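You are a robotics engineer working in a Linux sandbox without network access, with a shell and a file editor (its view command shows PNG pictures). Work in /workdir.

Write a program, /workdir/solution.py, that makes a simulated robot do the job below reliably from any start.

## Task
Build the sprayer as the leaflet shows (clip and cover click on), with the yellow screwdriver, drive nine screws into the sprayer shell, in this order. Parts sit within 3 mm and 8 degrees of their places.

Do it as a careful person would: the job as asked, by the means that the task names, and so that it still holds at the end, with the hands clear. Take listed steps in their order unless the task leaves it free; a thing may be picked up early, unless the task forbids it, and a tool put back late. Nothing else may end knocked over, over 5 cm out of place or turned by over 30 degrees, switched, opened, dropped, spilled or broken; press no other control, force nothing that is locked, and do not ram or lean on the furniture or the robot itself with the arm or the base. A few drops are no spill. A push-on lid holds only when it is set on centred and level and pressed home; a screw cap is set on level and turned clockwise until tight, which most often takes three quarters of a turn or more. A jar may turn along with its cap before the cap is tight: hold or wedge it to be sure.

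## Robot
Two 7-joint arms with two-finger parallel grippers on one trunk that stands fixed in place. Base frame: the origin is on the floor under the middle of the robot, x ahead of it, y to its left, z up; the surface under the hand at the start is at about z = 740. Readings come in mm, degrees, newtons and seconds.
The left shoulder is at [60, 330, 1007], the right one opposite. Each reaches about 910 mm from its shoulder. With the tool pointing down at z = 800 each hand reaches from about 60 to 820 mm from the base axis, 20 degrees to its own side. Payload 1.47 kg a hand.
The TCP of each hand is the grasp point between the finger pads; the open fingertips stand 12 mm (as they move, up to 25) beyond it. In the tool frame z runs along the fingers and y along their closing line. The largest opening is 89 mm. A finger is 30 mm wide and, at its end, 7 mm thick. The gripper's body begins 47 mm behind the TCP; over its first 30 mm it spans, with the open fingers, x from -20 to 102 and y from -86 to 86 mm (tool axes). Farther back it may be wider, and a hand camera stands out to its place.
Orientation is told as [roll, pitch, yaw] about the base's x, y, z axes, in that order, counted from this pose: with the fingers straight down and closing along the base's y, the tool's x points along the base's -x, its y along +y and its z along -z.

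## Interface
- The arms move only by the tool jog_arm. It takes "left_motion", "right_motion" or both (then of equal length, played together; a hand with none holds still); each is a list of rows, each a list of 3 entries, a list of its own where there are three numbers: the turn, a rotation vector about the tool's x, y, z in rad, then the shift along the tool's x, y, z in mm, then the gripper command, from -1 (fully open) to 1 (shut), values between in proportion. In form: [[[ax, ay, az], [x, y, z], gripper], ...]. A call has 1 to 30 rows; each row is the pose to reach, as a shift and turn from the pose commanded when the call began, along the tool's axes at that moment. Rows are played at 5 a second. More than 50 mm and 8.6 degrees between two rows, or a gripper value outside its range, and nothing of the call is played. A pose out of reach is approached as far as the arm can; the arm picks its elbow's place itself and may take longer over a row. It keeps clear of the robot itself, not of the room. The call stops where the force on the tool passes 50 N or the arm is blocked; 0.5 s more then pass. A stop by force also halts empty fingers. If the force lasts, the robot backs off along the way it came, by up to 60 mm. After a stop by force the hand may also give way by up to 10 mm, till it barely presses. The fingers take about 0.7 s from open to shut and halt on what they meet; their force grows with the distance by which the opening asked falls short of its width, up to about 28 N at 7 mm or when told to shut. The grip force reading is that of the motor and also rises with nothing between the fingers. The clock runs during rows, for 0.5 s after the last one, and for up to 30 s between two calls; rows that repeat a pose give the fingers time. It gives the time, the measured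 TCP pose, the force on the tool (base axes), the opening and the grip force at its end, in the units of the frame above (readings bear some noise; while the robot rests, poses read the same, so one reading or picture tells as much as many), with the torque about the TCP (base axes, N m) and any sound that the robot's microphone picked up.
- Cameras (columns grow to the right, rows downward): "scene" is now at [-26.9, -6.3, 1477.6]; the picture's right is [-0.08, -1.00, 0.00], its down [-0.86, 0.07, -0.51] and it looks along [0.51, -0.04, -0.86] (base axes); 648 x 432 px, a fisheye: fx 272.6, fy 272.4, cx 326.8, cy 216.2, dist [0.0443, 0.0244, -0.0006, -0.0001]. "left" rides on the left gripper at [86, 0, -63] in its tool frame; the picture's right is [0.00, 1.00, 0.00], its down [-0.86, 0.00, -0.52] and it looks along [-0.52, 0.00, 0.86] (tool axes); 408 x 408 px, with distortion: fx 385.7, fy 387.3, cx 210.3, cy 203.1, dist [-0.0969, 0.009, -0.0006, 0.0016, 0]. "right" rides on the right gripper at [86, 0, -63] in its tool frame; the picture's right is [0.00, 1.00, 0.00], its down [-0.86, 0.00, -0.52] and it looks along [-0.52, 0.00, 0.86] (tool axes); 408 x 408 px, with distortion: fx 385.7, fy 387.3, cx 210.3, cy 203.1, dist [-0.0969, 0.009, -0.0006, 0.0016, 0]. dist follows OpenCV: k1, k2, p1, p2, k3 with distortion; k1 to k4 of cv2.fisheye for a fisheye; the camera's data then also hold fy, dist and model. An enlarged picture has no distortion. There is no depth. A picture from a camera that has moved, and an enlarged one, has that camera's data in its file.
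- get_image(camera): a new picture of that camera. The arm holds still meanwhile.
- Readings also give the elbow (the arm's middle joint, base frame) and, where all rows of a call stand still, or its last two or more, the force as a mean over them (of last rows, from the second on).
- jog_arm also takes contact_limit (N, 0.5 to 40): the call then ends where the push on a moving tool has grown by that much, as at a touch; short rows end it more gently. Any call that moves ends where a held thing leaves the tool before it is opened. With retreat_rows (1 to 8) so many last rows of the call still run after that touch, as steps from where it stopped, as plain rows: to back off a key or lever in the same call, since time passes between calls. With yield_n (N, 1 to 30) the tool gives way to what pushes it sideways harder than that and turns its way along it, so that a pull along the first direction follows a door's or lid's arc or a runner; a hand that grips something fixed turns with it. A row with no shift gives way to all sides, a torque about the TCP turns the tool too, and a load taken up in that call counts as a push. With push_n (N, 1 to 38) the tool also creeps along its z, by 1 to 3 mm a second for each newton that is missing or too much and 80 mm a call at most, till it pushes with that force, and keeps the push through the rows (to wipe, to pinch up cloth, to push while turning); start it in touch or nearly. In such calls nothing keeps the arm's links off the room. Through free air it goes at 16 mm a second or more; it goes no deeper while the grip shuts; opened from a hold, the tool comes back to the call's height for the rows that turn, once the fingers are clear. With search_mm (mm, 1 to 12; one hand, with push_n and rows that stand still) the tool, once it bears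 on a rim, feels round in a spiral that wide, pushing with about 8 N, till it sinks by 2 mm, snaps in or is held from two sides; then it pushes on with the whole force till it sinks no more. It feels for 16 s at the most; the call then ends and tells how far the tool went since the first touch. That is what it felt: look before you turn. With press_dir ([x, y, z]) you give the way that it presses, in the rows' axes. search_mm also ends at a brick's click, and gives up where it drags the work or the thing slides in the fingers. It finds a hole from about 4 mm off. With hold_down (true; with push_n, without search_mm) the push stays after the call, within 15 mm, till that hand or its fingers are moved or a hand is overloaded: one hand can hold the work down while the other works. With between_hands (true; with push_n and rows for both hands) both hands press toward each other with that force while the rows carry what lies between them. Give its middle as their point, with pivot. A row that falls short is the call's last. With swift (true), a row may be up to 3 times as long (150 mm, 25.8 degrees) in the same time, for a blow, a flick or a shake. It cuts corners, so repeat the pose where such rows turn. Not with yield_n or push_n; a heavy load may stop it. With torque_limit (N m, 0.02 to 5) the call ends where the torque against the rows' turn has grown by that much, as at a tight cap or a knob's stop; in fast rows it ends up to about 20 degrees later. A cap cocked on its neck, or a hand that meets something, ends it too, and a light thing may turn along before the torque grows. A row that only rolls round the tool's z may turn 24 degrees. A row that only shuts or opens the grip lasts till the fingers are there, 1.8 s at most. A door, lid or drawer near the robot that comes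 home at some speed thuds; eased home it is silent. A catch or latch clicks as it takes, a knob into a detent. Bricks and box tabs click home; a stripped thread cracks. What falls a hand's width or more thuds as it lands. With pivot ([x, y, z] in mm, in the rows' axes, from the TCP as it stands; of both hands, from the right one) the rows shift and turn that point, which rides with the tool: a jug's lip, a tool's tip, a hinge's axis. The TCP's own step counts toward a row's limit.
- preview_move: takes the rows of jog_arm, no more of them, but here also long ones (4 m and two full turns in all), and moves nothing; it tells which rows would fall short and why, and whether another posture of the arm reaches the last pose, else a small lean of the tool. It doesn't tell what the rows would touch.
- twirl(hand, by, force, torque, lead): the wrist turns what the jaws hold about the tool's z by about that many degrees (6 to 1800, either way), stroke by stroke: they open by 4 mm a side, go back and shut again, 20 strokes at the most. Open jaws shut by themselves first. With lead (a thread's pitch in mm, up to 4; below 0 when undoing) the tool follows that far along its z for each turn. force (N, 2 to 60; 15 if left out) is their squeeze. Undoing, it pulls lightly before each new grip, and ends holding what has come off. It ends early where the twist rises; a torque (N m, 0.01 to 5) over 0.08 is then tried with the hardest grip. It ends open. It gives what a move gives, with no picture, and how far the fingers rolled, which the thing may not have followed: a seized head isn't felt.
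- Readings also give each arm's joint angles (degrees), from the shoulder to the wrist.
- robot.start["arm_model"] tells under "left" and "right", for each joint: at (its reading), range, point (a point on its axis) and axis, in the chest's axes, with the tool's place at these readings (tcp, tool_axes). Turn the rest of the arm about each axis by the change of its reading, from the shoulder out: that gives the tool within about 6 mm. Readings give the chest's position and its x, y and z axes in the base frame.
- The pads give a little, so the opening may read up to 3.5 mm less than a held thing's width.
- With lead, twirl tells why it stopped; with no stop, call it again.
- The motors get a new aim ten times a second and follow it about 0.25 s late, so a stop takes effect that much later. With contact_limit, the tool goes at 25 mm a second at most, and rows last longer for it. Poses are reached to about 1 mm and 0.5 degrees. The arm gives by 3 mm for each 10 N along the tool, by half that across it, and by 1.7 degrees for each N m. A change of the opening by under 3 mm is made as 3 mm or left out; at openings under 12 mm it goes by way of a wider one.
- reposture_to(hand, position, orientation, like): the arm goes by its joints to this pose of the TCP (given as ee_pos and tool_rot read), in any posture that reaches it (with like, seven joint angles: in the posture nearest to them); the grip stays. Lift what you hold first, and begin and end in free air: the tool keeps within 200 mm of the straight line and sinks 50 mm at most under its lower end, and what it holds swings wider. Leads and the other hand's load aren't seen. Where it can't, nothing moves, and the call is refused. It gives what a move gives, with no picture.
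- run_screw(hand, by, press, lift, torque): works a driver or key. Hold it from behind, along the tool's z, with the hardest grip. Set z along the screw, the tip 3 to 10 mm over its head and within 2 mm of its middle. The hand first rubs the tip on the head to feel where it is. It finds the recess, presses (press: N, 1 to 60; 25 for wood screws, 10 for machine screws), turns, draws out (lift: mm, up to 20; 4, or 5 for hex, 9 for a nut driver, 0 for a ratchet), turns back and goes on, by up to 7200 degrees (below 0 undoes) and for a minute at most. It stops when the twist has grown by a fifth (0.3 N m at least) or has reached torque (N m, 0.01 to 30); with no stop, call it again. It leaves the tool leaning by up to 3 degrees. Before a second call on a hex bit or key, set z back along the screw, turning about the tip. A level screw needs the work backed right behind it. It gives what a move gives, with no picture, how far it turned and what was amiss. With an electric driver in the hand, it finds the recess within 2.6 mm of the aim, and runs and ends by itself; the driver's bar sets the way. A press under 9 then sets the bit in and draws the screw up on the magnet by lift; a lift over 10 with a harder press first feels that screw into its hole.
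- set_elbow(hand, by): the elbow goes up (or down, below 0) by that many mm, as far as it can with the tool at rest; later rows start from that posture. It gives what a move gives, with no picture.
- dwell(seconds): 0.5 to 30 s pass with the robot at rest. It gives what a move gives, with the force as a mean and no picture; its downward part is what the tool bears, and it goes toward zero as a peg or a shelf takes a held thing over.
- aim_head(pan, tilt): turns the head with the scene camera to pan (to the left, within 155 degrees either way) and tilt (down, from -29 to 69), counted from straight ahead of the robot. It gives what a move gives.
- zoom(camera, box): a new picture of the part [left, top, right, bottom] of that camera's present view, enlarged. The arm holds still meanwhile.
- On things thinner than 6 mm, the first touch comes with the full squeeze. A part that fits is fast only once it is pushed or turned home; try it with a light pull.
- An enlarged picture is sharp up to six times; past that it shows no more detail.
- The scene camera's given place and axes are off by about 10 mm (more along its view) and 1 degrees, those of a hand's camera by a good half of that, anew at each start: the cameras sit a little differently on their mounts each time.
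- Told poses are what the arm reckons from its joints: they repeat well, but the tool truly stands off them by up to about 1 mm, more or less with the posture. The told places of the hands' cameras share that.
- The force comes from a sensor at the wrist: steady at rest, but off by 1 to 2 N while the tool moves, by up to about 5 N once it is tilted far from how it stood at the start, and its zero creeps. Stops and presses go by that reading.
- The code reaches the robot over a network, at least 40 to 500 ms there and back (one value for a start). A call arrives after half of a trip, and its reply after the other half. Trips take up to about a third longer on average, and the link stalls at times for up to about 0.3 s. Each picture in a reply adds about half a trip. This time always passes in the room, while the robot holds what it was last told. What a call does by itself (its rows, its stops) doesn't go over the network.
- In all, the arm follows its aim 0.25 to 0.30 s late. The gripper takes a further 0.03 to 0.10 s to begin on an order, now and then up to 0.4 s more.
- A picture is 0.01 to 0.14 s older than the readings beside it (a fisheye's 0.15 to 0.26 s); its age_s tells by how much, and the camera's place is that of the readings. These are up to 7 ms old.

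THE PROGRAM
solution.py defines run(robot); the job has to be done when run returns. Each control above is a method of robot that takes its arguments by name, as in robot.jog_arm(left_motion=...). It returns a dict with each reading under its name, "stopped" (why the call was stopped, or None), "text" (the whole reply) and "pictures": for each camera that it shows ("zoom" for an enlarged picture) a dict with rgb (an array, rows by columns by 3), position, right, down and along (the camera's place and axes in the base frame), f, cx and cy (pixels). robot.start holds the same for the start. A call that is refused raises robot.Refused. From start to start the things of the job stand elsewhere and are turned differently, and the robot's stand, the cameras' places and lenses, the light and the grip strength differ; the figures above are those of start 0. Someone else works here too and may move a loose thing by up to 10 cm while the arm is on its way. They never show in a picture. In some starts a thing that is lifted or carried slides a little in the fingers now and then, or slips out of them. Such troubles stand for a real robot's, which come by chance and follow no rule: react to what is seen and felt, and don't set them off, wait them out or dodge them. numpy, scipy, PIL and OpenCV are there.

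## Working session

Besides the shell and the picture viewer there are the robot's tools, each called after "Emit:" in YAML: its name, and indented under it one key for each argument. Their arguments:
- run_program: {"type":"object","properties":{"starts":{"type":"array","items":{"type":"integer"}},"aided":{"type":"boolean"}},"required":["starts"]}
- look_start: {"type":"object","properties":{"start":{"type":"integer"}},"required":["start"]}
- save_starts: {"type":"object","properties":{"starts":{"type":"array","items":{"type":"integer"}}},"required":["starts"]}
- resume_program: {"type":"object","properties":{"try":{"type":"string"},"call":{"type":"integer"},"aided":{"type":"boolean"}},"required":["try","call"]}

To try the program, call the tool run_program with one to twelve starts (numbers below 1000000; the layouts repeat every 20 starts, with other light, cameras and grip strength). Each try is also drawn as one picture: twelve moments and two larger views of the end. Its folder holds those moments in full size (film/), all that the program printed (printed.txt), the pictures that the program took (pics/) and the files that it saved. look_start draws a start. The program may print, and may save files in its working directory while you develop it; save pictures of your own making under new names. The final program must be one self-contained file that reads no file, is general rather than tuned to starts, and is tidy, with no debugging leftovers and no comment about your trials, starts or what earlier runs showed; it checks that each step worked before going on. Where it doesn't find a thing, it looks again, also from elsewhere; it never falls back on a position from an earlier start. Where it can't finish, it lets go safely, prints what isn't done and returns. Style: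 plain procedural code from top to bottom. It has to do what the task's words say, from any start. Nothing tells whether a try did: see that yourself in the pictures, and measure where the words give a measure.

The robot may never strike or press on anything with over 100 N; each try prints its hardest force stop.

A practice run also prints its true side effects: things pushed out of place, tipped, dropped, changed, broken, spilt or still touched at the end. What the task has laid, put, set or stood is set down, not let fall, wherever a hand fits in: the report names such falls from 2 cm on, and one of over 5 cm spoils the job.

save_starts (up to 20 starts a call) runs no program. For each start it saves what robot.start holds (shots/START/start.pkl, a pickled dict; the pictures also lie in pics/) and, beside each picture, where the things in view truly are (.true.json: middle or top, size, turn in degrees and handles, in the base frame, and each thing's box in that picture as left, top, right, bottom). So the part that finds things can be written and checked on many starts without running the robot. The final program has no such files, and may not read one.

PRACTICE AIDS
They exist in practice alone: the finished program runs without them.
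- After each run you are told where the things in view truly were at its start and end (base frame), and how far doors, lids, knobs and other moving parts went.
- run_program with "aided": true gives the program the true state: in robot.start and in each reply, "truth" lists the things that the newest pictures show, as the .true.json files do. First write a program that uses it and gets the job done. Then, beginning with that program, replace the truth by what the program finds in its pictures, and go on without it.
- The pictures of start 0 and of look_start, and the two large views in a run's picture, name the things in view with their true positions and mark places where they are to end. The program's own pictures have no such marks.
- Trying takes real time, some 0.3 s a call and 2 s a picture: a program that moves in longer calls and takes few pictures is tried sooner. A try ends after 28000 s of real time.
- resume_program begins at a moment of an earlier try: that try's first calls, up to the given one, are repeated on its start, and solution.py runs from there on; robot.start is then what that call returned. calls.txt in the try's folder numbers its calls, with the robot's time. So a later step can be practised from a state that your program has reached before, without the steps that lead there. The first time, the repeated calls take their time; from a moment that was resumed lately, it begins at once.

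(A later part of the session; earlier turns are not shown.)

```bash
cd /workdir; tail -n 14 src/15_models.py; cat src/20_holes.py src/30_calibrate.py src/40_fit.py
```

```text
# Turns after which a part shows the same outline, so that only its button or its arrow tells them apart.
LOOKALIKES = {"switch": [shift(0, 0, -0.85) @ turn(Y, angle) @ shift(0, 0, 0.85) for angle in (90, 180, 270)],
              "head": [turn(X, angle) for angle in (90, 180, 270)]}

# The ways in which a thing can lie: as in the shell, on an end, on a side, or upside down.
UPRIGHT, OVER = np.eye(4), turn(X, 180)
ON_REAR, ON_FRONT, ON_LEFT, ON_RIGHT = turn(Y, -90), turn(Y, 90), turn(X, -90), turn(X, 90)
LIES = {
    "motor": [UPRIGHT, ON_REAR, ON_FRONT], "filter": [UPRIGHT, ON_REAR], "jet": [UPRIGHT, ON_REAR], "cell": [UPRIGHT],
    "head": [UPRIGHT, ON_LEFT, ON_RIGHT, OVER, ON_REAR, ON_FRONT], "clip": [UPRIGHT, ON_REAR, OVER, ON_LEFT],
    "green": [UPRIGHT, ON_LEFT, turn(X, 102), turn(Y, -10) @ ON_RIGHT], "lamp": [UPRIGHT, ON_REAR, ON_FRONT],
    "black": [UPRIGHT, ON_LEFT, ON_REAR, OVER], "red": [UPRIGHT, ON_LEFT, ON_REAR, OVER],
    "switch": [UPRIGHT, ON_LEFT, ON_REAR], "driver": [UPRIGHT], "cover": [UPRIGHT], "shell": [], "holder": [UPRIGHT],
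}


def grey(view):
    return cv2.cvtColor(view["rgb"], cv2.COLOR_RGB2GRAY).astype(np.float32)


def find_holes(view, height, radius, rim, least=0.8):
    """Pixels of dark round holes in a light rim that lie level at about the given height."""
    centre = on_level(view, np.array(view["rgb"].shape[1::-1]) / 2, height)
    to_pixels = (project(view, centre + np.eye(3)[:2]) - project(view, centre)).T
    reach = int(rim * scale_at(view, centre)) + 2
    rows, columns = np.mgrid[-reach:reach + 1, -reach:reach + 1]
    out = np.linalg.norm(np.stack([columns, rows], -1) @ np.linalg.inv(to_pixels).T, axis=-1)
    pattern = np.clip((out - radius) * scale_at(view, centre) + 0.5, 0, 1).astype(np.float32)
    image = grey(view)
    match = cv2.matchTemplate(image, pattern, cv2.TM_CCOEFF_NORMED, mask=(out < rim).astype(np.float32))
    match[~(np.abs(match) < 1.01)] = 0
    pixels = []
    while match.max() > least:
        row, column = np.unravel_index(match.argmax(), match.shape)
        cv2.circle(match, (int(column), int(row)), reach, 0, -1)
        patch = image[row:row + 2 * reach + 1, column:column + 2 * reach + 1]
        light, dark = np.median(patch[(out > (radius + rim) / 2) & (out < rim)]), patch[out < 0.7 * radius].mean()
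        if dark < 0.75 * light:
            weight = np.clip((0.8 * light + 0.2 * dark - patch) / (0.4 * (light - dark)), 0, 1) * (out < 0.85 * rim)
            pixels.append(reach + np.array([column, row]) + [np.average(a, weights=weight) for a in (columns, rows)])
    return np.array(pixels).reshape(-1, 2)


def match_pattern(points, pattern, tolerance):
    """Lays most of a flat pattern on the points. Returns how many it meets, its level pose and where its points fall."""
    seen, wanted = points[:, 0] + 1j * points[:, 1], pattern[:, 0] + 1j * pattern[:, 1]
    tree, best = cKDTree(points[:, :2]), (0, 1, 0)
    for a, b in zip(*np.triu_indices(len(wanted), 1)):
        factor = (seen[None] - seen[:, None]) / (wanted[b] - wanted[a])
        first, second = np.nonzero(np.abs(np.abs(factor) - 1) < 0.09)
        if abs(wanted[b] - wanted[a]) < 80 or not len(first):
            continue
        factor = factor[first, second]
        laid = seen[first, None] + factor[:, None] * (wanted - wanted[a])
        score = np.clip(1 - (tree.query(np.stack([laid.real, laid.imag], -1))[0] / tolerance) ** 4, 0, 1).sum(1)
        k = score.argmax()
        if score[k] > best[0]:
            best = (score[k], factor[k], seen[first[k]] - factor[k] * wanted[a])
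    score, factor, origin = best
    laid = origin + factor * wanted
    return score, shift(origin.real, origin.imag, 0) @ turn(Z, np.degrees(np.angle(factor))), np.column_stack([laid.real, laid.imag])


def holes_in(views, height, radius, rim, least):
    """The holes of several views, as (view, pixel) pairs and as points at the given height."""
    found = [(view, pixel) for view in views for pixel in find_holes(view, height, radius, rim, least)]
    return found, np.array([on_level(view, pixel, height) for view, pixel in found]).reshape(-1, 3)


def sight_bosses(views, pose, least=0.8):
    """Matches the holes in views of one camera place to the bosses of a shell near the pose."""
    height = apply(pose, BOSSES)[:, 2].mean()
    found, points = holes_in(views, height, 1.0, 2.2, least)
    near = np.linalg.norm(points - pose[:3, 3], axis=1) < 180
    flat = on_level(views[0], project(views[0], apply(pose, BOSSES)), height)
    score, turned, laid = match_pattern(points[near], flat - pose[:3, 3], 4.0)
    if score < 4.5 or gap(turned, np.eye(4))[1] > 8:
        return []
    distance, index = cKDTree(laid).query(points[:, :2])
    return [(view, pixel, boss) for (view, pixel), off, boss in zip(found, distance, index) if off < 5]


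def adjust(camera, sightings, pose, freedom, doubt=1.0):
    """Fits the shell's pose, within its freedom, and the error of a camera's mount, as far as it is in doubt, to sightings."""
    spread = np.hstack([freedom, doubt * np.array([0.012] * 3 + [7, 7, 12]), ([0.0012] * 3 + [0.4] * 3) * len(sightings)])
    rays = [np.array([(pixel - view["middle"]) / view["f"] for view, pixel, _ in group]) for group in sightings]

    def misses(values):
        steps = [nudge(step) for step in (values * spread).reshape(-1, 6)]
        out = [values]
        for group, ray, jitter in zip(sightings, rays, steps[2:]):
            eye = group[0][0]["pose"] @ steps[1] @ jitter
            local = apply(inverse(eye) @ pose @ steps[0], BOSSES[[boss for *_, boss in group]])
            miss = (local[:, :2] - ray * local[:, 2:]).ravel() / (0.25 if camera == "scene" else 0.06)
            out.append(miss / (1 + (miss / 4) ** 2) ** 0.25)
        return np.concatenate(out)

    steps = (least_squares(misses, np.zeros(len(spread)), method="lm").x * spread).reshape(-1, 6)
    state[camera]["error"] = state[camera]["error"] @ nudge(steps[1])
    return pose @ nudge(steps[0])


def spread_viewpoints(hand, point, distance, count):
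    """Reachable viewpoints of a point that differ from each other as much as possible."""
    poses = np.array([viewpoint(hand, point, distance, yaw, tilt) for yaw in range(0, 360, 15) for tilt in (-12, 10, 31)])
    joints, ease = postures(hand, poses)
    good = (ease > 0.3) & ((poses @ state[hand]["mount"])[:, 0, 3] < point[0] + 110)
    poses, roll = poses[good], joints[good, 6]
    chosen = [np.abs(roll).argmax()]
    while len(chosen) < min(count, len(poses)):
        apart = np.linalg.norm((poses[:, None] - poses[chosen])[..., :3, :3] * [1, 1, 2], axis=(2, 3))
        chosen.append(apart.min(1).argmax())
    return poses[sorted(chosen, key=lambda k: roll[k])]


def look_at_bosses(hand, pose):
    return [look(hand, apply(pose, BOSSES[group].mean(0)), 125) for group in BOSS_GROUPS]


def survey():
    """Enlarged pictures of the whole bench from the head."""
    for hand in HANDS:
        park(hand)
    return [look("scene", np.array([x, y, TABLE]), 380) for x in (440, 750) for y in (-560, -280, 0, 280, 560)]


def places_by_marks(name, views, tolerance):
    """Where the pattern of the shell's or the cover's screw holes shows in pictures from one place."""
    level = TABLE + (SHELL_MIDDLE if name == "shell" else 13.5)
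    height = level + MARKS[name][:, 2].mean()
    points = [on_level(view, pixel, height) for view in views
              for pixel in find_marks(name, view, on_level(view, np.array(view["rgb"].shape[1::-1]) / 2, height))]
    score, pose, _ = match_pattern(np.reshape(points, (-1, 3)), MARKS[name], tolerance)
    say("found", name, score)
    return [raised(pose, level)] if score > (5.2 if name == "shell" else 4.2) else []


def find_shell():
    for tolerance in (2.5, 3.5, 5):
        for pose in places_by_marks("shell", survey(), tolerance):
            return pose
    raise Trouble("the shell was not found")


def levelled(pose):
    """The nearest pose that is level at the height of a shell in its nest."""
    return shift(pose[0, 3], pose[1, 3], TABLE + SHELL_MIDDLE) @ turn(Z, heading(pose[:3, 0]))


def balance(camera, views):
    """Sets a camera's gains so that the grey shell in the views comes out neutral."""
    pixels = np.vstack([view["rgb"].reshape(-1, 3) for view in views]).astype(float)
    high = pixels.max(1)
    pixels = pixels[(high > 100) & (high < 237) & (pixels.min(1) > 0.75 * high)]
    state[camera]["gains"] = state[camera]["gains"] / np.median(pixels / pixels.mean(1, keepdims=True), axis=0)


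def calibrate():
    """Finds the shell and, by its bosses, how the cameras sit on their mounts and by how much the arms differ."""
    pose = find_shell()
    views = [look("scene", pose[:3, 3], 290)]
    from_head = sight_bosses(views, pose, 0.65)
    balance("scene", views)
    found = []
    for hand in HANDS:
        sightings = []
        for station in spread_viewpoints(hand, pose[:3, 3], 330, 6):
            travel(hand, station)
            sightings += filter(None, [sight_bosses(look_at_bosses(hand, pose), pose)])
        park(hand)
        if len(sightings) < 3:
            raise Trouble(f"the {hand} camera did not make out the shell")
        balance(hand, [group[0][0] for group in sightings])
        pose = adjust(hand, sightings, pose, [0.1, 0.1, 1, 99, 99, 99])
        found.append(pose)
    pose = blend(*found, 0.5)
    if gap(pose, levelled(pose))[0] < 3 and gap(pose, levelled(pose))[1] < 1:
        pose = levelled(pose)
    for hand, own in zip(HANDS, found):
        state[hand]["offset"] = pose[:3, 3] - own[:3, 3]
        state[hand]["aim"] = shift(state[hand]["offset"]) @ state[hand]["aim"]
    if from_head:
        adjust("scene", [from_head], pose, [0.001] * 3 + [0.5] * 3)
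    state["things"]["shell"] = pose


# ---------------------------------------------------------------- fitting a model to pictures

# Hue, its spread, and the least saturation.
HUES = {"red": (0, 11, 0.4), "orange": (24, 8, 0.45), "brass": (41, 9, 0.4), "yellow": (46, 9, 0.45), "green": (137, 18, 0.2),
        "teal": (175, 7, 0.48), "table": (190, 16, 0.18), "blue": (227, 14, 0.26), "purple": (260, 16, 0.35)}
# The brightness at which a grey begins to count, and from which it counts in full.
GREYS = {"light": (0.27, 0.4), "steel": (0.18, 0.26)}


def ramp(values, zero, one):
    return np.clip((values - zero) / (one - zero), 0, 1)


def likeness(rgb, colour):
    """How much each pixel looks like a colour, from 0 to 1."""
    hue, saturation, value = cv2.split(cv2.cvtColor(rgb / np.float32(255), cv2.COLOR_RGB2HSV))
    if colour in GREYS:
        return ramp(value, *GREYS[colour]) * ramp(saturation, 0.3, 0.18)
    if colour == "black":
        return np.maximum(ramp(value, 0.2, 0.13) * ramp(saturation, 0.7, 0.5), ramp(value, 0.42, 0.3) * ramp(saturation, 0.25, 0.15))
    middle, width, least = HUES[colour]
    vivid = ramp(saturation, 0.75 * least, 1.15 * least)
    return ramp(np.abs((hue - middle + 180) % 360 - 180), 1.5 * width, 0.8 * width) * vivid * ramp(value, 0.04, 0.1)


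def tip_reach(opening):
    """How far the fingertips stand beyond the TCP."""
    return np.interp(opening, [0, 10, 22, 36, 53, 71, 89], [24.4, 25.1, 25.5, 24.6, 22.6, 18.4, 12.5])


FINGER = [block("black", (-15.6, 15.6), (-0.3, 7.5), (-40, 0.6)), block("black", (-15, 15), (0, 16), (-70, -10.5))]
PALM = [block("light", (-22, 34), (-54, 54), (-185, -44))]


def gripper_at(pose, opening):
    """A gripper as bodies for casting rays."""
    return [(PALM, pose)] + [(FINGER, pose @ turn(Z, half) @ shift(0, opening / 2, tip_reach(opening))) for half in (0, 180)]


def fingers_in(view):
    """The grippers as they stood for a view, if they were near enough to matter."""
    return [body for pose, opening in view["hands"].values() if view["camera"] != "scene" for body in gripper_at(pose, opening)]


def outline(pieces, pose, view, others):
    """Points on a model's edges that a view shows, the way across each edge, and the colours on its two sides."""
    eye = view["pose"][:3, 3]
    point, along, first, second = (np.vstack([piece["rim"] for piece in pieces]) @ pose[:3, :3].T).transpose(1, 0, 2)
    ray = point + pose[:3, 3] - eye
    front = np.array([(ray * first).sum(1) < 0, (ray * second).sum(1) < 0])
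    across = np.cross(ray / np.linalg.norm(ray, axis=1, keepdims=True), along)
    length = np.linalg.norm(across, axis=1)
    keep = ((front[0] != front[1]) | front[0] & ((first * second).sum(1) < 0.45)) & (length > 0.3)
    pixel = project(view, eye + ray)
    keep &= ((pixel > 4) & (pixel < np.array(view["rgb"].shape[1::-1]) - 5)).all(1)
    ray, across, out = ray[keep], across[keep] / length[keep, None], (first + second)[keep]
    rays = np.vstack([ray + 0.03 * out, ray - 0.35 * across, ray + 0.35 * across])
    depth, colour, normal = (np.array(np.split(a, 3)) for a in cast([(pieces, pose)] + others, eye, rays))
    step = (colour[1] != colour[2]) | ((normal[1] * normal[2]).sum(1) < 0.5)
    keep = ((depth[0] - 1) * np.linalg.norm(ray, axis=1) > -0.3) & step
    return eye + ray[keep], across[keep], colour[1:, keep]


def edge_offsets(view, points, across, colours, reach):
    """How far across, in mm, the picture's best edge lies from each point, and how well it suits."""
    scale = scale_at(view, points.mean(0))
    pace = max(1 / scale, reach / 12)
    count = int(np.ceil(reach / pace)) + 3
    offsets = np.arange(-count, count + 1) * pace
    pixels = project(view, points[:, None] + offsets[:, None] * across[:, None]).astype(np.float32)
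    smooth = cv2.GaussianBlur(view["rgb"].astype(np.float32), (0, 0), max(0.8, 0.6 * pace * scale))
    profile = cv2.remap(smooth, pixels[..., 0], pixels[..., 1], cv2.INTER_LINEAR, borderMode=cv2.BORDER_REPLICATE)
    slope = np.linalg.norm(profile[:, 3:-1] - profile[:, 1:-3], axis=2)
    change = np.zeros_like(slope)
    for colour in set(colours.ravel()) - {"", "other"}:
        like = likeness(profile, colour)
        change += (like[:, :-4] - like[:, 4:]) * ((colours[0] == colour) * 1 - (colours[1] == colour))[:, None]
    suit = slope / (slope + 18) * np.clip(0.45 + 0.8 * change, 0.1, 1)
    peak = (slope[:, 1:-1] >= slope[:, :-2]) & (slope[:, 1:-1] >= slope[:, 2:])
    best = (suit[:, 1:-1] * peak * np.exp(-(offsets[3:-3] / reach) ** 2)).argmax(1) + 1
    rows = np.arange(len(best))
    before, top, after = (slope[rows, best + k] for k in (-1, 0, 1))
    fine = np.clip(0.5 * (after - before) / np.maximum(2 * top - before - after, 1e-3), -0.5, 0.5)
    return offsets[best + 2] + fine * pace, suit[rows, best] * peak[rows, best - 1]


WIDE = np.array([4, 3, 2, 1.4, 1, 0.7, 0.7])


def refine(pieces, pose, views, freedom, others=(), reaches=WIDE[1:], axes=np.eye(4)):
    """Draws a model's edges onto those of the views. The freedom gives degrees and mm along the given axes.

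    Returns the pose and the share of the edges that the pictures bear out.
    """
    spread = np.concatenate([np.radians(freedom[:3]), freedom[3:]])
    frame = axes[:3, :3]
    start, values, share = pose, np.zeros(6), 0.0
    for reach in reaches:
        rows, found = [], []
        for view in views:
            points, across, colours = outline(pieces, pose, view, list(others) + fingers_in(view))
            if len(points) > 3:
                rows.append(np.hstack([np.cross(points - pose[:3, 3], across) @ frame, across @ frame]) * spread)
                found.append(edge_offsets(view, points, across, colours, reach))
        if not rows:
            return pose, 0.0
        rows, (offset, suit) = np.vstack(rows), np.hstack(found)
        step = np.zeros(6)
        for _ in range(4):
            weight = 4 * suit / (1 + ((offset - rows @ step) / (0.3 * reach)) ** 2)
            step = np.linalg.solve(rows.T * weight @ rows + np.eye(6), rows.T * weight @ offset - values)
        values += step
        pose = shift(start[:3, 3] + frame @ (values * spread)[3:]) @ turn(frame @ (values * spread)[:3]) @ shift(-start[:3, 3]) @ start
        share = np.mean((np.abs(offset - rows @ step) < 0.6 * reach) * ramp(suit, 0.08, 0.2))
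    return pose, share


def marks_offset(name, view, pose):
    """By how much the screw holes of the shell or the cover show off their places in a view; zero where too few are made out."""
    radius = HOLE_RADII[name]
    line = np.linspace(-1, 1, 13) * (radius + 1.4)
    disc = np.array([(x, y, 0) for x in line for y in line if np.hypot(x, y) < radius + 1.39])
    pattern = ramp(np.linalg.norm(disc, axis=1), radius - 0.5, radius + 0.5)
    pattern = (pattern - pattern.mean()) / np.linalg.norm(pattern - pattern.mean())
    line = np.arange(-4, 4.1, 0.25)
    offsets = np.stack(np.meshgrid(line, line, line[8:-8:4]), -1).reshape(-1, 3) @ view["pose"][:3, :3].T
    votes, marks = -0.01 * (offsets ** 2).sum(1), apply(pose, MARKS[name])
    for mark in marks[in_sight(view, marks)]:
        pixels = project(view, mark + offsets[:, None] + disc).astype(np.float32)
        seen = cv2.remap(grey(view), pixels[..., 0], pixels[..., 1], cv2.INTER_CUBIC)
        seen -= seen.mean(1, keepdims=True)
        votes += np.maximum(seen @ pattern / (np.linalg.norm(seen, axis=1) + 10), 0) ** 2
    say("   anchor", view["camera"], votes.max(), offsets[votes.argmax()])
    return offsets[votes.argmax()] * (votes.max() > 1.25)


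def find_wells(view, point):
    """Pixels of the dark spots in a view that are of a well's size at the distance of the point."""
    scale = scale_at(view, point)
    image = cv2.GaussianBlur(grey(view), (0, 0), 0.7)
    ground = cv2.morphologyEx(image, cv2.MORPH_CLOSE, cv2.getStructuringElement(cv2.MORPH_ELLIPSE, (2 * int(5 * scale) + 1,) * 2))
    _, _, boxes, middles = cv2.connectedComponentsWithStats(((image < 0.68 * ground) & (ground > 60)).astype(np.uint8))
    area = boxes[:, 4] / scale ** 2
    return middles[(area > 12) & (area < 60) & (boxes[:, 2:4].max(1) < 11 * scale) & (boxes[:, 4] > 0.45 * boxes[:, 2] * boxes[:, 3])]


def find_marks(name, view, point):
    """Pixels in a view that may be screw holes of the shell or the cover, near a point."""
    return find_wells(view, point) if name == "cover" else find_holes(view, point[2], 1.0, 2.2, 0.65)


def fit_marks(name, pose, views, freedom):
    """Fits the shell or the cover, from a few mm off, to its screw holes. Returns the merit, 2 at best, and the pose."""
    spread, marks = np.concatenate([np.radians(freedom[:3]), freedom[3:]]), MARKS[name]
    outward = np.column_stack([np.zeros(9), (name == "cover") * (marks[:, 1] > 30) * (marks[:, 1] - 60) / 28, np.ones(9)])
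    spots = []
    for view in views:
        towards = apply(inverse(pose), view["pose"][:3, 3]) - marks
        facing = (outward * towards).sum(1) > 0.4 * np.linalg.norm(outward, axis=1) * np.linalg.norm(towards, axis=1)
        shown = marks[facing & in_sight(view, apply(pose, marks))]
        pixels = find_marks(name, view, apply(pose, shown.mean(0))) if len(shown) else []
        spots += [(view, mark, pixels) for mark in shown if len(pixels)]

    def misses(values):
        out = []
        for view, mark, pixels in spots:
            point = apply(pose @ nudge(values * spread), mark)
            offsets = (pixels - project(view, point)) / scale_at(view, point)
            out.append(offsets[np.linalg.norm(offsets, axis=1).argmin()])
        return np.array(out).reshape(-1, 2)

    values = np.zeros(6)
    for scale in (freedom[4], 1.5, 0.5):
        values = least_squares(lambda v: np.append(misses(v), 0.2 * v), values, loss="cauchy", f_scale=scale).x
    met = {(*mark, *view["pose"][:3, 3].round(-1)) for (view, mark, _), miss in zip(spots, misses(values)) if np.linalg.norm(miss) < 0.9}
    eyes = {tuple(view["pose"][:3, 3].round(-1)) for view in views}
    return min(len(met) / (2.5 * len(eyes)), 2), pose @ nudge(values * spread)
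```

```bash
cd /workdir; cat src/45_search.py src/50_bench.py
```

```text
# ---------------------------------------------------------------- searching pictures

BLANK = (255, 0, 255)


def cut_out(view, point, field, density):
    """A part of a view about a point, some field mm wide, at so many pixels per mm."""
    factor, size = density / scale_at(view, point), int(field * density)
    offset = size / 2 - project(view, point) * factor
    smooth = cv2.GaussianBlur(view["rgb"], (0, 0), max(0.3, 0.4 / factor))
    rgb = cv2.warpAffine(smooth, np.column_stack([np.eye(2) * factor, offset]), (size, size), borderValue=BLANK)
    return dict(view, rgb=rgb, f=view["f"] * factor, middle=view["middle"] * factor + offset)


def paint(bodies, view, low, high):
    """The colours that the bodies would show in a box of a view."""
    columns, rows = np.meshgrid(np.arange(low[0], high[0]), np.arange(low[1], high[1]))
    flat = (np.column_stack([columns.ravel(), rows.ravel()]) - view["middle"]) / view["f"]
    rays = np.column_stack([flat, np.ones(len(flat))]) @ view["pose"][:3, :3].T
    return cast(bodies, view["pose"][:3, 3], rays)[1].reshape(columns.shape)


def colour_maps(pieces, view):
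    """For each colour of a model, how much the pixels have it, and how rare it is in the view."""
    maps = {colour: likeness(view["rgb"], colour) for colour in {piece["colour"] for piece in pieces}}
    return {colour: (like, 1 - 0.7 * like.mean()) for colour, like in maps.items()}


def colour_match(pieces, pose, view, maps, slide, others=()):
    """How well a model's colours match a view, at best 1, when it is slid by up to so many pixels; and that slide."""
    pixels = project(view, apply(pose, corners_of(pieces)))
    size = np.array(view["rgb"].shape[1::-1])
    low = np.clip(pixels.min(0).astype(int) - 3, slide, size - slide)
    high = np.clip(pixels.max(0).astype(int) + 5, slide, size - slide)
    if (high - low).min() < 3:
        return -1.0, np.zeros(2)
    painted = paint([(pieces, pose), *others], view, low, high)
    score, most = 0.0, 1e-6
    for colour, (like, rare) in maps.items():
        inside = (painted == colour).astype(np.float32)
        around = cv2.dilate(inside, np.ones((5, 5))) * (painted == "")
        window = like[low[1] - slide:high[1] + slide, low[0] - slide:high[0] + slide]
        mask = inside - around * rare ** 2
        score = score + cv2.matchTemplate(window, mask.astype(np.float32), cv2.TM_CCORR) - inside.sum() * (1 - rare)
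        score = score - (inside.sum() - cv2.matchTemplate(window, inside, cv2.TM_CCORR)) * 0.5
        most += inside.sum() * rare
    row, column = np.unravel_index(score.argmax(), score.shape)
    return score.max() / most, np.array([column, row]) - slide


def span(name):
    return np.ptp(corners_of(SHAPES[name]), axis=0).max()


def resting(name, lie, point, level):
    """The pose of a thing that lies in the given way on a level."""
    return shift(np.array([point[0], point[1], level - (corners_of(SHAPES[name]) @ lie[2, :3]).min()]) - lie[:3, 3]) @ lie


def search(name, view, point, reach, poses, others=()):
    """Slides each pose over a view by up to reach mm from the point. Returns (match, pose) pairs."""
    density = np.clip(36 / span(name), 0.35, 1.3)
    small = cut_out(view, point, 2 * reach + 1.6 * span(name) + 12, density)
    maps, found = colour_maps(SHAPES[name], small), []
    for pose in poses:
        pose = shift(on_level(small, project(small, point), pose[2, 3]) - pose[:3, 3]) @ pose
        match, slide = colour_match(SHAPES[name], pose, small, maps, int(reach * density), others)
        found.append((match, shift(on_level(small, project(small, pose[:3, 3]) + slide, pose[2, 3]) - pose[:3, 3]) @ pose))
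    return found


def ranked(pairs):
    return sorted(pairs, key=lambda pair: -pair[0])


def search_in_depth(name, views, point, reach, poses):
    """As search, but in two views: each pose is put where the two lines of sight to it come nearest."""
    eyes, found = np.array([view["pose"][:3, 3] for view in views]), []
    for pairs in zip(*(search(name, view, point, reach, poses) for view in views)):
        rays = np.array([pose[:3, 3] for _, pose in pairs]) - eyes
        ends = eyes + rays * np.linalg.lstsq(rays.T * [1, -1], eyes[1] - eyes[0], rcond=None)[0][:, None]
        match = np.mean([match for match, _ in pairs]) - 0.02 * np.linalg.norm(ends[0] - ends[1])
        found.append((match, shift(ends.mean(0) - pairs[0][1][:3, 3]) @ pairs[0][1]))
    return ranked(found)


def distinct(name, pairs, count):
    """The first few of some (match, pose) pairs that are turned well apart."""
    chosen = []
    for match, pose in pairs:
        if len(chosen) < count and all(gap(unrolled(name, pose), kept)[1] > 25 for _, kept in chosen):
            chosen.append((match, unrolled(name, pose)))
    return chosen


def judge(name, pose, views, others=()):
    """How well the colours of a thing at a pose match the views."""
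    matches = []
    for view in views:
        small = cut_out(view, pose[:3, 3], 1.8 * span(name) + 20, min(np.clip(70 / span(name), 0.6, 2.5), scale_at(view, pose[:3, 3])))
        matches.append(colour_match(SHAPES[name], pose, small, colour_maps(SHAPES[name], small), 0, list(others) + fingers_in(view))[0])
    return np.mean(matches)


def covered(view, bodies):
    """The pixels of a view that lie on or close to one of the (pieces, pose) bodies."""
    mask = np.zeros(view["rgb"].shape[:2], np.uint8)
    for corners in [apply(pose, piece["corners"]) for pieces, pose in bodies for piece in pieces]:
        if in_sight(view, corners).any():
            fill(mask, np.clip(project(view, corners), -3000, 3000)[:, ::-1], 1)
    return cv2.dilate(mask, np.ones((7, 7)))


def accounted_for(view, colour):
    """The pixels of a view where a known thing or a finger has the colour."""
    bodies = [(SHAPES[name], pose) for name, pose in state["things"].items()] + fingers_in(view)
    return covered(view, [([piece for piece in pieces if piece["colour"] == colour], pose) for pieces, pose in bodies])


def changes_in(views):
    """The pictures of a survey with everything blanked out that is as it was in the first survey, or is a known loose thing."""
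    loose = [(SHAPES[name], pose) for name, pose in state["things"].items() if name not in ("shell", "nest", "board")]
    blanked = []
    for view, first in zip(views, state["first survey"]):
        now, before = (np.log(cv2.GaussianBlur(each["rgb"].astype(np.float32), (0, 0), 1.2) + 25) for each in (view, first))
        change = np.abs(now - before - np.median(now - before, axis=(0, 1))).max(2)
        fresh = cv2.dilate(((change > 0.3) & (covered(view, loose) == 0)).astype(np.uint8), np.ones((7, 7)))
        blanked.append(dict(view, rgb=np.where(fresh[..., None], view["rgb"], np.uint8(BLANK))))
    return blanked


def colour_spots(name, views):
    """The places on the bench where the colours of a thing gather unaccounted for, strongest first, each with a view of it."""
    spots = []
    colours = {piece["colour"] for piece in SHAPES[name]}
    colours = colours - {"brass"} if name in ("motor", "head", "black", "holder") else colours - {"light", "black"}
    for view in views:
        size = np.array(view["rgb"].shape[1::-1])
        width = span(name) * scale_at(view, on_level(view, size / 2, TABLE)) / 4
        strength = np.inf
        for colour in {"green"} if name == "green" else colours:
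            like = likeness(view["rgb"], colour) * (1 if colour in GREYS else 1 - accounted_for(view, colour))
            like = cv2.resize(like, None, fx=0.25, fy=0.25, interpolation=cv2.INTER_AREA)
            if colour not in GREYS:
                like -= cv2.morphologyEx(like, cv2.MORPH_OPEN, np.ones((int(1.1 * width),) * 2), borderType=cv2.BORDER_REPLICATE)
            strength = np.minimum(strength, cv2.GaussianBlur(like, (0, 0), width / 4) * (4 if colour in GREYS else 1))
        for row, column in zip(*np.nonzero((strength == cv2.dilate(strength, np.ones((7, 7)))) & (strength > 0.03))):
            pixel = 4 * np.array([column, row]) + 1.5
            inset = ramp(min(*pixel, *(size - pixel)), 0, 4 * width)
            spots.append((strength[row, column] * inset, on_level(view, pixel, TABLE + 12), view))
    chosen = []
    for _, point, view in ranked(spots):
        if all(np.linalg.norm(point - kept) > 0.5 * span(name) for kept, _ in chosen):
            chosen.append((point, view))
    return chosen


# ---------------------------------------------------------------- what stands on the bench

MAP_CORNER, MAP_CELL = np.array([150.0, -800.0]), 2.0


def fill(grid, cells, value):
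    cv2.fillConvexPoly(grid, cv2.convexHull(np.round(cells[:, ::-1] * 8).astype(np.int32)), float(value), cv2.LINE_8, 3)


def map_cells():
    return np.stack(np.meshgrid(*map(np.arange, state["tall"].shape), indexing="ij"), -1) * MAP_CELL + MAP_CORNER


def colour_chart(views, colour, height):
    """For each cell of the map, how much what shows there at a height looks like a colour."""
    points, charts = np.dstack([map_cells(), np.full(state["tall"].shape, height)]), []
    for view in views:
        pixels, smooth = project(view, points).astype(np.float32), cv2.GaussianBlur(view["rgb"], (0, 0), 1.5)
        charts.append(cv2.remap(likeness(smooth, colour), pixels[..., 0], pixels[..., 1], cv2.INTER_LINEAR))
    return np.max(charts, axis=0).astype(np.float32)


def stencil(pieces, yaw):
    """A filter that takes the mean of a chart over the footprint of some pieces, turned by a yaw."""
    mask = np.zeros((241, 241), np.float32)
    for piece in pieces:
        fill(mask, apply(turn(Z, yaw), piece["corners"])[:, :2] / MAP_CELL + 120, 1)
    return mask / mask.sum()


def peak(chart, height, yaw):
    """The highest score of a chart, and the pose that it stands for."""
    return chart.max(), shift(*MAP_CORNER + MAP_CELL * np.array(np.unravel_index(chart.argmax(), chart.shape)), height) @ turn(Z, yaw)


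def find_nest(views):
    """The pose of the nest, by its black stops on a light plate: exactly that of the shell where that lies in it."""
    black, light, shell = colour_chart(views, "black", TABLE + 22), colour_chart(views, "light", TABLE + 6), state["things"]["shell"]
    found = []
    for yaw in heading(shell[:3, 0]) + np.arange(0, 360, 3):
        plate, stops = stencil(SHAPES["nest"][:1], yaw), stencil(STOPS, yaw)
        found.append(peak(cv2.filter2D(black, -1, stops - plate) * cv2.filter2D(light, -1, plate), TABLE + SHELL_MIDDLE, yaw))
    score, pose = ranked(found)[0]
    say("found nest", score, pose[:3, 3], heading(pose[:3, 0]), np.array(gap(pose, shell)), "next", max(s for s, p in found if gap(p, pose)[1] > 10))
    close = gap(pose, shell)[0] < 20 and gap(pose, shell)[1] < 2
    return levelled(shell) if close or score < 0.55 and max(gap(shell, levelled(shell))) < 0.01 else pose


def leaflet_heights(paper):
    """How high the leaflet stands over each cell of the map. It is a tent, and its foot shows as the straight front edge of the paper."""
    width, depth, height = LEAFLET
    foot, about = ([block("light", (-margin, 24), (-width / 2 - margin, width / 2 + margin), (0, 1))] for margin in (0, 24))
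    score, pose = ranked([peak(cv2.filter2D(paper, -1, stencil(foot, yaw) - stencil(about, yaw), borderType=cv2.BORDER_CONSTANT), 0, yaw)
                          for yaw in np.arange(-30, 30.1, 0.5)])[0]
    say("found leaflet", score, apply(pose, [depth / 2, 0, 0]), heading(pose[:3, 0]) - 90)
    behind, aside = np.moveaxis((map_cells() - pose[:2, 3]) @ pose[:2, :2], -1, 0)
    return np.clip(8 + behind * 2 * height / depth, 0, height + 8) * (np.abs(aside) < width / 2 + 6) * (score > 0.25)


def map_bench(views):
    """Marks the bare bench, and takes whatever else is large and not yet known for something tall.

    Paper counts as the sloping leaflet, and the back of the bench, where signs stand, is out of bounds.
    """
    shape, cells, nest = state["tall"].shape, map_cells(), state["things"]["nest"]
    bare, paper = ((colour_chart(views, colour, TABLE) > 0.5).astype(np.uint8) for colour in ("table", "light"))
    bare = cv2.morphologyEx(bare, cv2.MORPH_OPEN, np.ones((3, 3)))
    known = np.zeros(shape, np.uint8)
    for name, pose in state["things"].items():
        for piece in SHAPES[name]:
            shadow = on_level(views[0], project(views[0], apply(pose, piece["corners"])), TABLE)
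            fill(known, (shadow[:, :2] - MAP_CORNER) / MAP_CELL, 1)
    known = cv2.dilate(known, np.ones((7, 7)))
    unknown = cv2.morphologyEx(1 - (bare | known), cv2.MORPH_OPEN, np.ones((25, 25)))
    unknown[np.cumsum(cv2.erode(bare, np.ones((9, 9))) * (cells[..., 0] > nest[0, 3] - 100), 0) == 0] = 0
    foot = np.where(cv2.blur(paper * unknown * 1.0, (41, 41)) > 0.6 * cv2.blur(unknown * 1.0, (41, 41)), 8, 70)
    tall = unknown * np.minimum(foot + 2.8 * MAP_CELL * cv2.distanceTransform(unknown, cv2.DIST_L2, 5), 280)
    back = cells[..., 0] > nest[0, 3] + 350
    tall = np.maximum(tall, leaflet_heights((unknown * (foot < 70) * ~back).astype(np.float32)))
    state["tall"] = (TABLE + np.where(back, 350, tall)).astype(np.float32)
    sides = [state["things"][name][1, 3] for name in {"nest", "board"} & set(state["things"])]
    band = (cells[..., 1] > min(sides) - 400) & (cells[..., 1] < max(sides) + 150)
    patches = cv2.connectedComponents(bare * band, connectivity=4)[1]
    beside = patches[(cv2.dilate(known, np.ones((5, 5))) > 0) & (patches > 0)]
    state["bare"] = patches == np.bincount(beside).argmax()


def heights(centre, reach, cell, without=()):
    """A map about a point of how high things stand: the grid, its corner and its cell."""
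    count, corner = int(2 * reach / cell), centre[:2] - reach
    grid = np.full((count, count), TABLE, np.float32)
    tops = [apply(pose, piece["corners"]) for name, pose in state["things"].items() if name not in without
            for piece in SHAPES[name]]
    for corners in sorted(tops, key=lambda corners: corners[:, 2].max()):
        fill(grid, (corners[:, :2] - corner) / cell, corners[:, 2].max())
    into = np.column_stack([np.eye(2) * MAP_CELL / cell, ((MAP_CORNER - corner) / cell)[::-1]])
    return np.maximum(grid, cv2.warpAffine(state["tall"], into, (count, count), borderValue=TABLE)), corner, cell


def widened(chart, by):
    size = 2 * int(round(by / chart[2])) + 1
    return cv2.dilate(chart[0], cv2.getStructuringElement(cv2.MORPH_ELLIPSE, (size, size))), *chart[1:]


def height_at(chart, points):
    grid, corner, cell = chart
    index = np.clip((points[..., :2] - corner) / cell + 0.5, 0, len(grid) - 1).astype(int)
    return grid[index[..., 0], index[..., 1]]


def clearance(chart, poses, points):
    """For each pose, how far above the map the lowest of the points that ride with it stays."""
    out = []
    for first in range(0, len(poses), 500):
        some = poses[first:first + 500].astype(np.float32)
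        placed = points.astype(np.float32) @ some[:, :3, :3].transpose(0, 2, 1) + some[:, None, :3, 3]
        out.append((placed[..., 2] - height_at(chart, placed)).min(1))
    return np.concatenate(out + [[]])


def skin(xs, ys, zs, step):
    """Points on the faces of a box."""
    grid = np.stack(np.meshgrid(*(np.linspace(a, b, int(np.ceil(abs(b - a) / step)) + 1) for a, b in (xs, ys, zs))), -1)
    inner = np.zeros(grid.shape[:3], bool)
    inner[1:-1, 1:-1, 1:-1] = True
    return grid[~inner]


def finger_points(width, opening):
    """Points about the room that the fingers sweep between two openings, counted from the middle of their tips."""
    rim = [(x, 0) for x in np.linspace(0, 11.5, 6)] + [(13.3, -0.5), (14.5, -1.7)] + [(15, -z) for z in np.arange(3.5, 36, 2.6)]
    step = [(x, -11) for x in (0, 2.7, 5.4, 8)] + [(8, -z) for z in np.arange(14, 36, 3)]
    outer = opening / 2 + 7
    half = [(x, y, z) for x, z in rim for y in np.linspace(width / 2 + 1, outer, 6)]
    half += [(x, outer + y, z) for x, z in step for y in (2.2, 4.4, 6.5)]
    return np.vstack([np.array(half) * [a, b, 1] for a in (-1, 1) for b in (-1, 1)])


def body_points(opening):
    """Points on the gripper behind its fingers, on its camera and on the wrist, in the tool's frame."""
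    knuckle, link = opening / 2 + 18, min(opening / 2 + 50, 86)
    return np.vstack([skin(*box, 11) for box in (
        ((-15, 15), (-knuckle, knuckle), (-16, -36)), ((-8, 8), (-link, link), (-36, -50)), ((-22, 34), (-54, 54), (-44, -82)),
        ((-58, 39), (-54, 54), (-82, -185)), ((76, 113), (-14, 14), (-65, -100)), ((-58, 58), (-58, 58), (-185, -300)))])


def headroom(poses, points, without=(), margin=7):
    """For each pose, how far the points that ride with it stay above everything that is within a margin of them."""
    poses = np.array(poses).reshape(-1, 4, 4)
    low, high = poses[:, :2, 3].min(0), poses[:, :2, 3].max(0)
    return clearance(widened(heights((low + high) / 2, (high - low).max() / 2 + 330, 3, without), margin), poses, points)


def room_for(hand, poses, margin=7):
    """The headroom of a hand as it is now, with its fingers and its load."""
    opening = float(reading(hand, "gripper_width"))
    points = [body_points(opening), finger_points(opening, opening)[::9] + [0, 0, 25]]
    if state[hand]["load"]:
        corners = corners_of(SHAPES[state[hand]["load"]["name"]])
        points.append(apply(inverse(state[hand]["load"]["hold"]), skin(*zip(corners.min(0), corners.max(0)), 10)))
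    return headroom(poses, np.vstack(points), (), margin) - (state[hand]["load"] or {}).get("sag", 0)


def neighbours(name, pose):
    """The pieces of other things that may hide a thing at a pose, as bodies for casting rays."""
    bodies = []
    for thing, where in state["things"].items():
        middle, reach = apply(inverse(where), pose[:3, 3]), span(name) / 2 + 20
        pieces = [piece for piece in SHAPES[thing] if thing != name and (
            np.abs(np.clip(middle, piece["corners"].min(0), piece["corners"].max(0)) - middle)[:2] < reach).all()]
        bodies += [(pieces, where)] if pieces else []
    return bodies


def support_level(point):
    """The height of what a thing at this point would lie on."""
    levels = [TABLE]
    for name in {"board", "nest"} & set(state["things"]):
        pose, corners = state["things"][name], SHAPES[name][0]["corners"]
        local = apply(inverse(pose), point)[:2]
        if (local > corners.min(0)[:2]).all() and (local < corners.max(0)[:2]).all():
            levels.append(apply(pose, corners)[:, 2].max())
    return max(levels)


def unrolled(name, pose):
    """The same pose of a round thing, turned about its own axis so that its z is up as far as can be."""
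    if name not in ROLL_AXES or abs(pose[2, :3] @ ROLL_AXES[name]) > 0.9:
        return pose
    axis = ROLL_AXES[name]
    up = pose[2, :3] - axis * (pose[2, :3] @ axis)
    return pose @ turn(axis, np.degrees(np.arctan2(np.cross(Z, up) @ axis, up[2])))


def merit_of(name, pose, views, freedom, reaches):
    """Fits a thing to the views from a pose. Returns the merit, 2 at the very best, and the fitted pose."""
    others = neighbours(name, pose)
    pose, share = refine(SHAPES[name], pose, views, np.array(freedom, float), others, reaches)
    sunk = support_level(pose[:3, 3]) - apply(pose, corners_of(SHAPES[name]))[:, 2].min()
    return share + judge(name, pose, views, others) - 0.1 * max(0, sunk - 1.5), unrolled(name, pose)


def best_fit(name, views, point, reach, lies, level=None):
    """The merit and the pose of a thing that lies near a point in one of the given ways."""
    level = support_level(point) if level is None else level
    tries = []
    for lie in lies:
        poses = [resting(name, turn(Z, yaw) @ lie, point, level) for yaw in range(0, 360, 18)]
        found = ranked(search(name, views[0], point, reach, poses, neighbours(name, poses[0]) if name not in HANDLES else ()))
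        tries += [found[0]] + [pair for pair in found if gap(pair[1], found[0][1])[1] > 50][:1]
    if views[0]["camera"] == "scene":
        fits = [merit_of(name, pose, views, (3, 3, 15, 6, 6, 1.5), 1.3 * WIDE) for _, pose in ranked(tries)[:3]]
    else:
        fits = [merit_of(name, pose, views, (8, 8, 15, 6, 6, 4), WIDE) for _, pose in ranked(tries)[:8]]
    return ranked(fits)[0]


def tumbled_fit(name, views, point, reach):
    """The merit and the pose of a thing that may lie anyhow near a point."""
    turns = [turn(vector) for vector in Rotation.random(700, 0).as_rotvec()]
    found = distinct(name, search_in_depth(name, views, point, reach, [shift(point) @ pose for pose in turns]), 14)
    fits = []
    for _, pose in found:
        close = [pose] + [pose @ turn(0.13 * rotation_vector(step)) for step in turns[:40]]
        pose = search_in_depth(name, views, pose[:3, 3], 0.2 * span(name), close)[0][1]
        fits.append(merit_of(name, pose, views, (15, 15, 15, 6, 6, 6), WIDE))
    return ranked(fits + [merit_of(name, pose, views, (8, 8, 8, 4, 4, 4), WIDE[1:]) for _, pose in ranked(fits)[:3]])[0]


def places_of(name, views, near=None, level=None):
    """Yields poses at which a thing seems to lie in the pictures from the head, the likely ones first."""
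    if name in MARKS:
        yield from places_by_marks(name, views, 5)
        return
    chart = heights(np.array([600, 0]), 800, 3, [thing for thing in state["things"] if thing not in FIXTURES or thing == name])
    spots = [(point, view) for point, view in colour_spots(name, views) if height_at(chart, point) < TABLE + 25][:30]
    if near is not None:
        spots.sort(key=lambda spot: np.linalg.norm(spot[0] - near) > 130)
    doubtful = []
    for point, view in spots[:16]:
        merit, pose = best_fit(name, [view], point, 0.4 * span(name), LIES[name][:1] if level else LIES[name], level)
        if height_at(widened(chart, 5), pose[:3, 3]) < TABLE + 22:
            say("found", name, merit, pose[:3, 3])
            if merit > (1.25 if name == "holder" else 1.45):
                yield pose
            elif merit > 0.8:
                doubtful.append((merit, pose))
    yield from [pose for _, pose in ranked(doubtful)[:3]]


def place_board(board, views):
    """Fits the parts board, with the parts that are still on it, to the pictures from the head."""
    kit = SHAPES["board"][:1] + [solid(piece["colour"], piece["corners"] + CRADLES[name])
                                 for name in state["cradled"] for piece in SHAPES[name]]
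    board = shift(board[0, 3], board[1, 3], TABLE + 6) @ turn(Z, heading(board[:3, 0]))
    board, _ = refine(kit, board, views, [0.01, 0.01, 5, 9, 9, 0.01], reaches=(10, 7, 4, 3, 2, 1.4))
    state["things"].update({name: board @ shift(CRADLES[name]) for name in state["cradled"]}, board=board)


def note_place(name, views, level=None):
    near = state["things"].pop(name)[:3, 3] if name in state["things"] else None
    pose = next(places_of(name, views, near, level), None)
    if pose is not None:
        state["things"][name] = pose


def take_stock():
    """Finds everything that the job still needs, and maps the rest of the bench."""
    views = survey()
    if "nest" not in state["things"]:
        state["first survey"] = views
        state["things"]["nest"] = find_nest(views)
    for name in ("cover", "driver", "holder"):
        if name not in state["done"]:
            note_place(name, views)
    if "cell" in state["cradled"]:
        note_place("cell", views, TABLE + 8)
        if "cell" in state["things"]:
            place_board(state["things"]["cell"] @ inverse(shift(CRADLES["cell"])), views)
    map_bench(views)
    for name in ("clip", "switch", "head"):
        if name not in state["done"]:
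            note_place(name, views)
```

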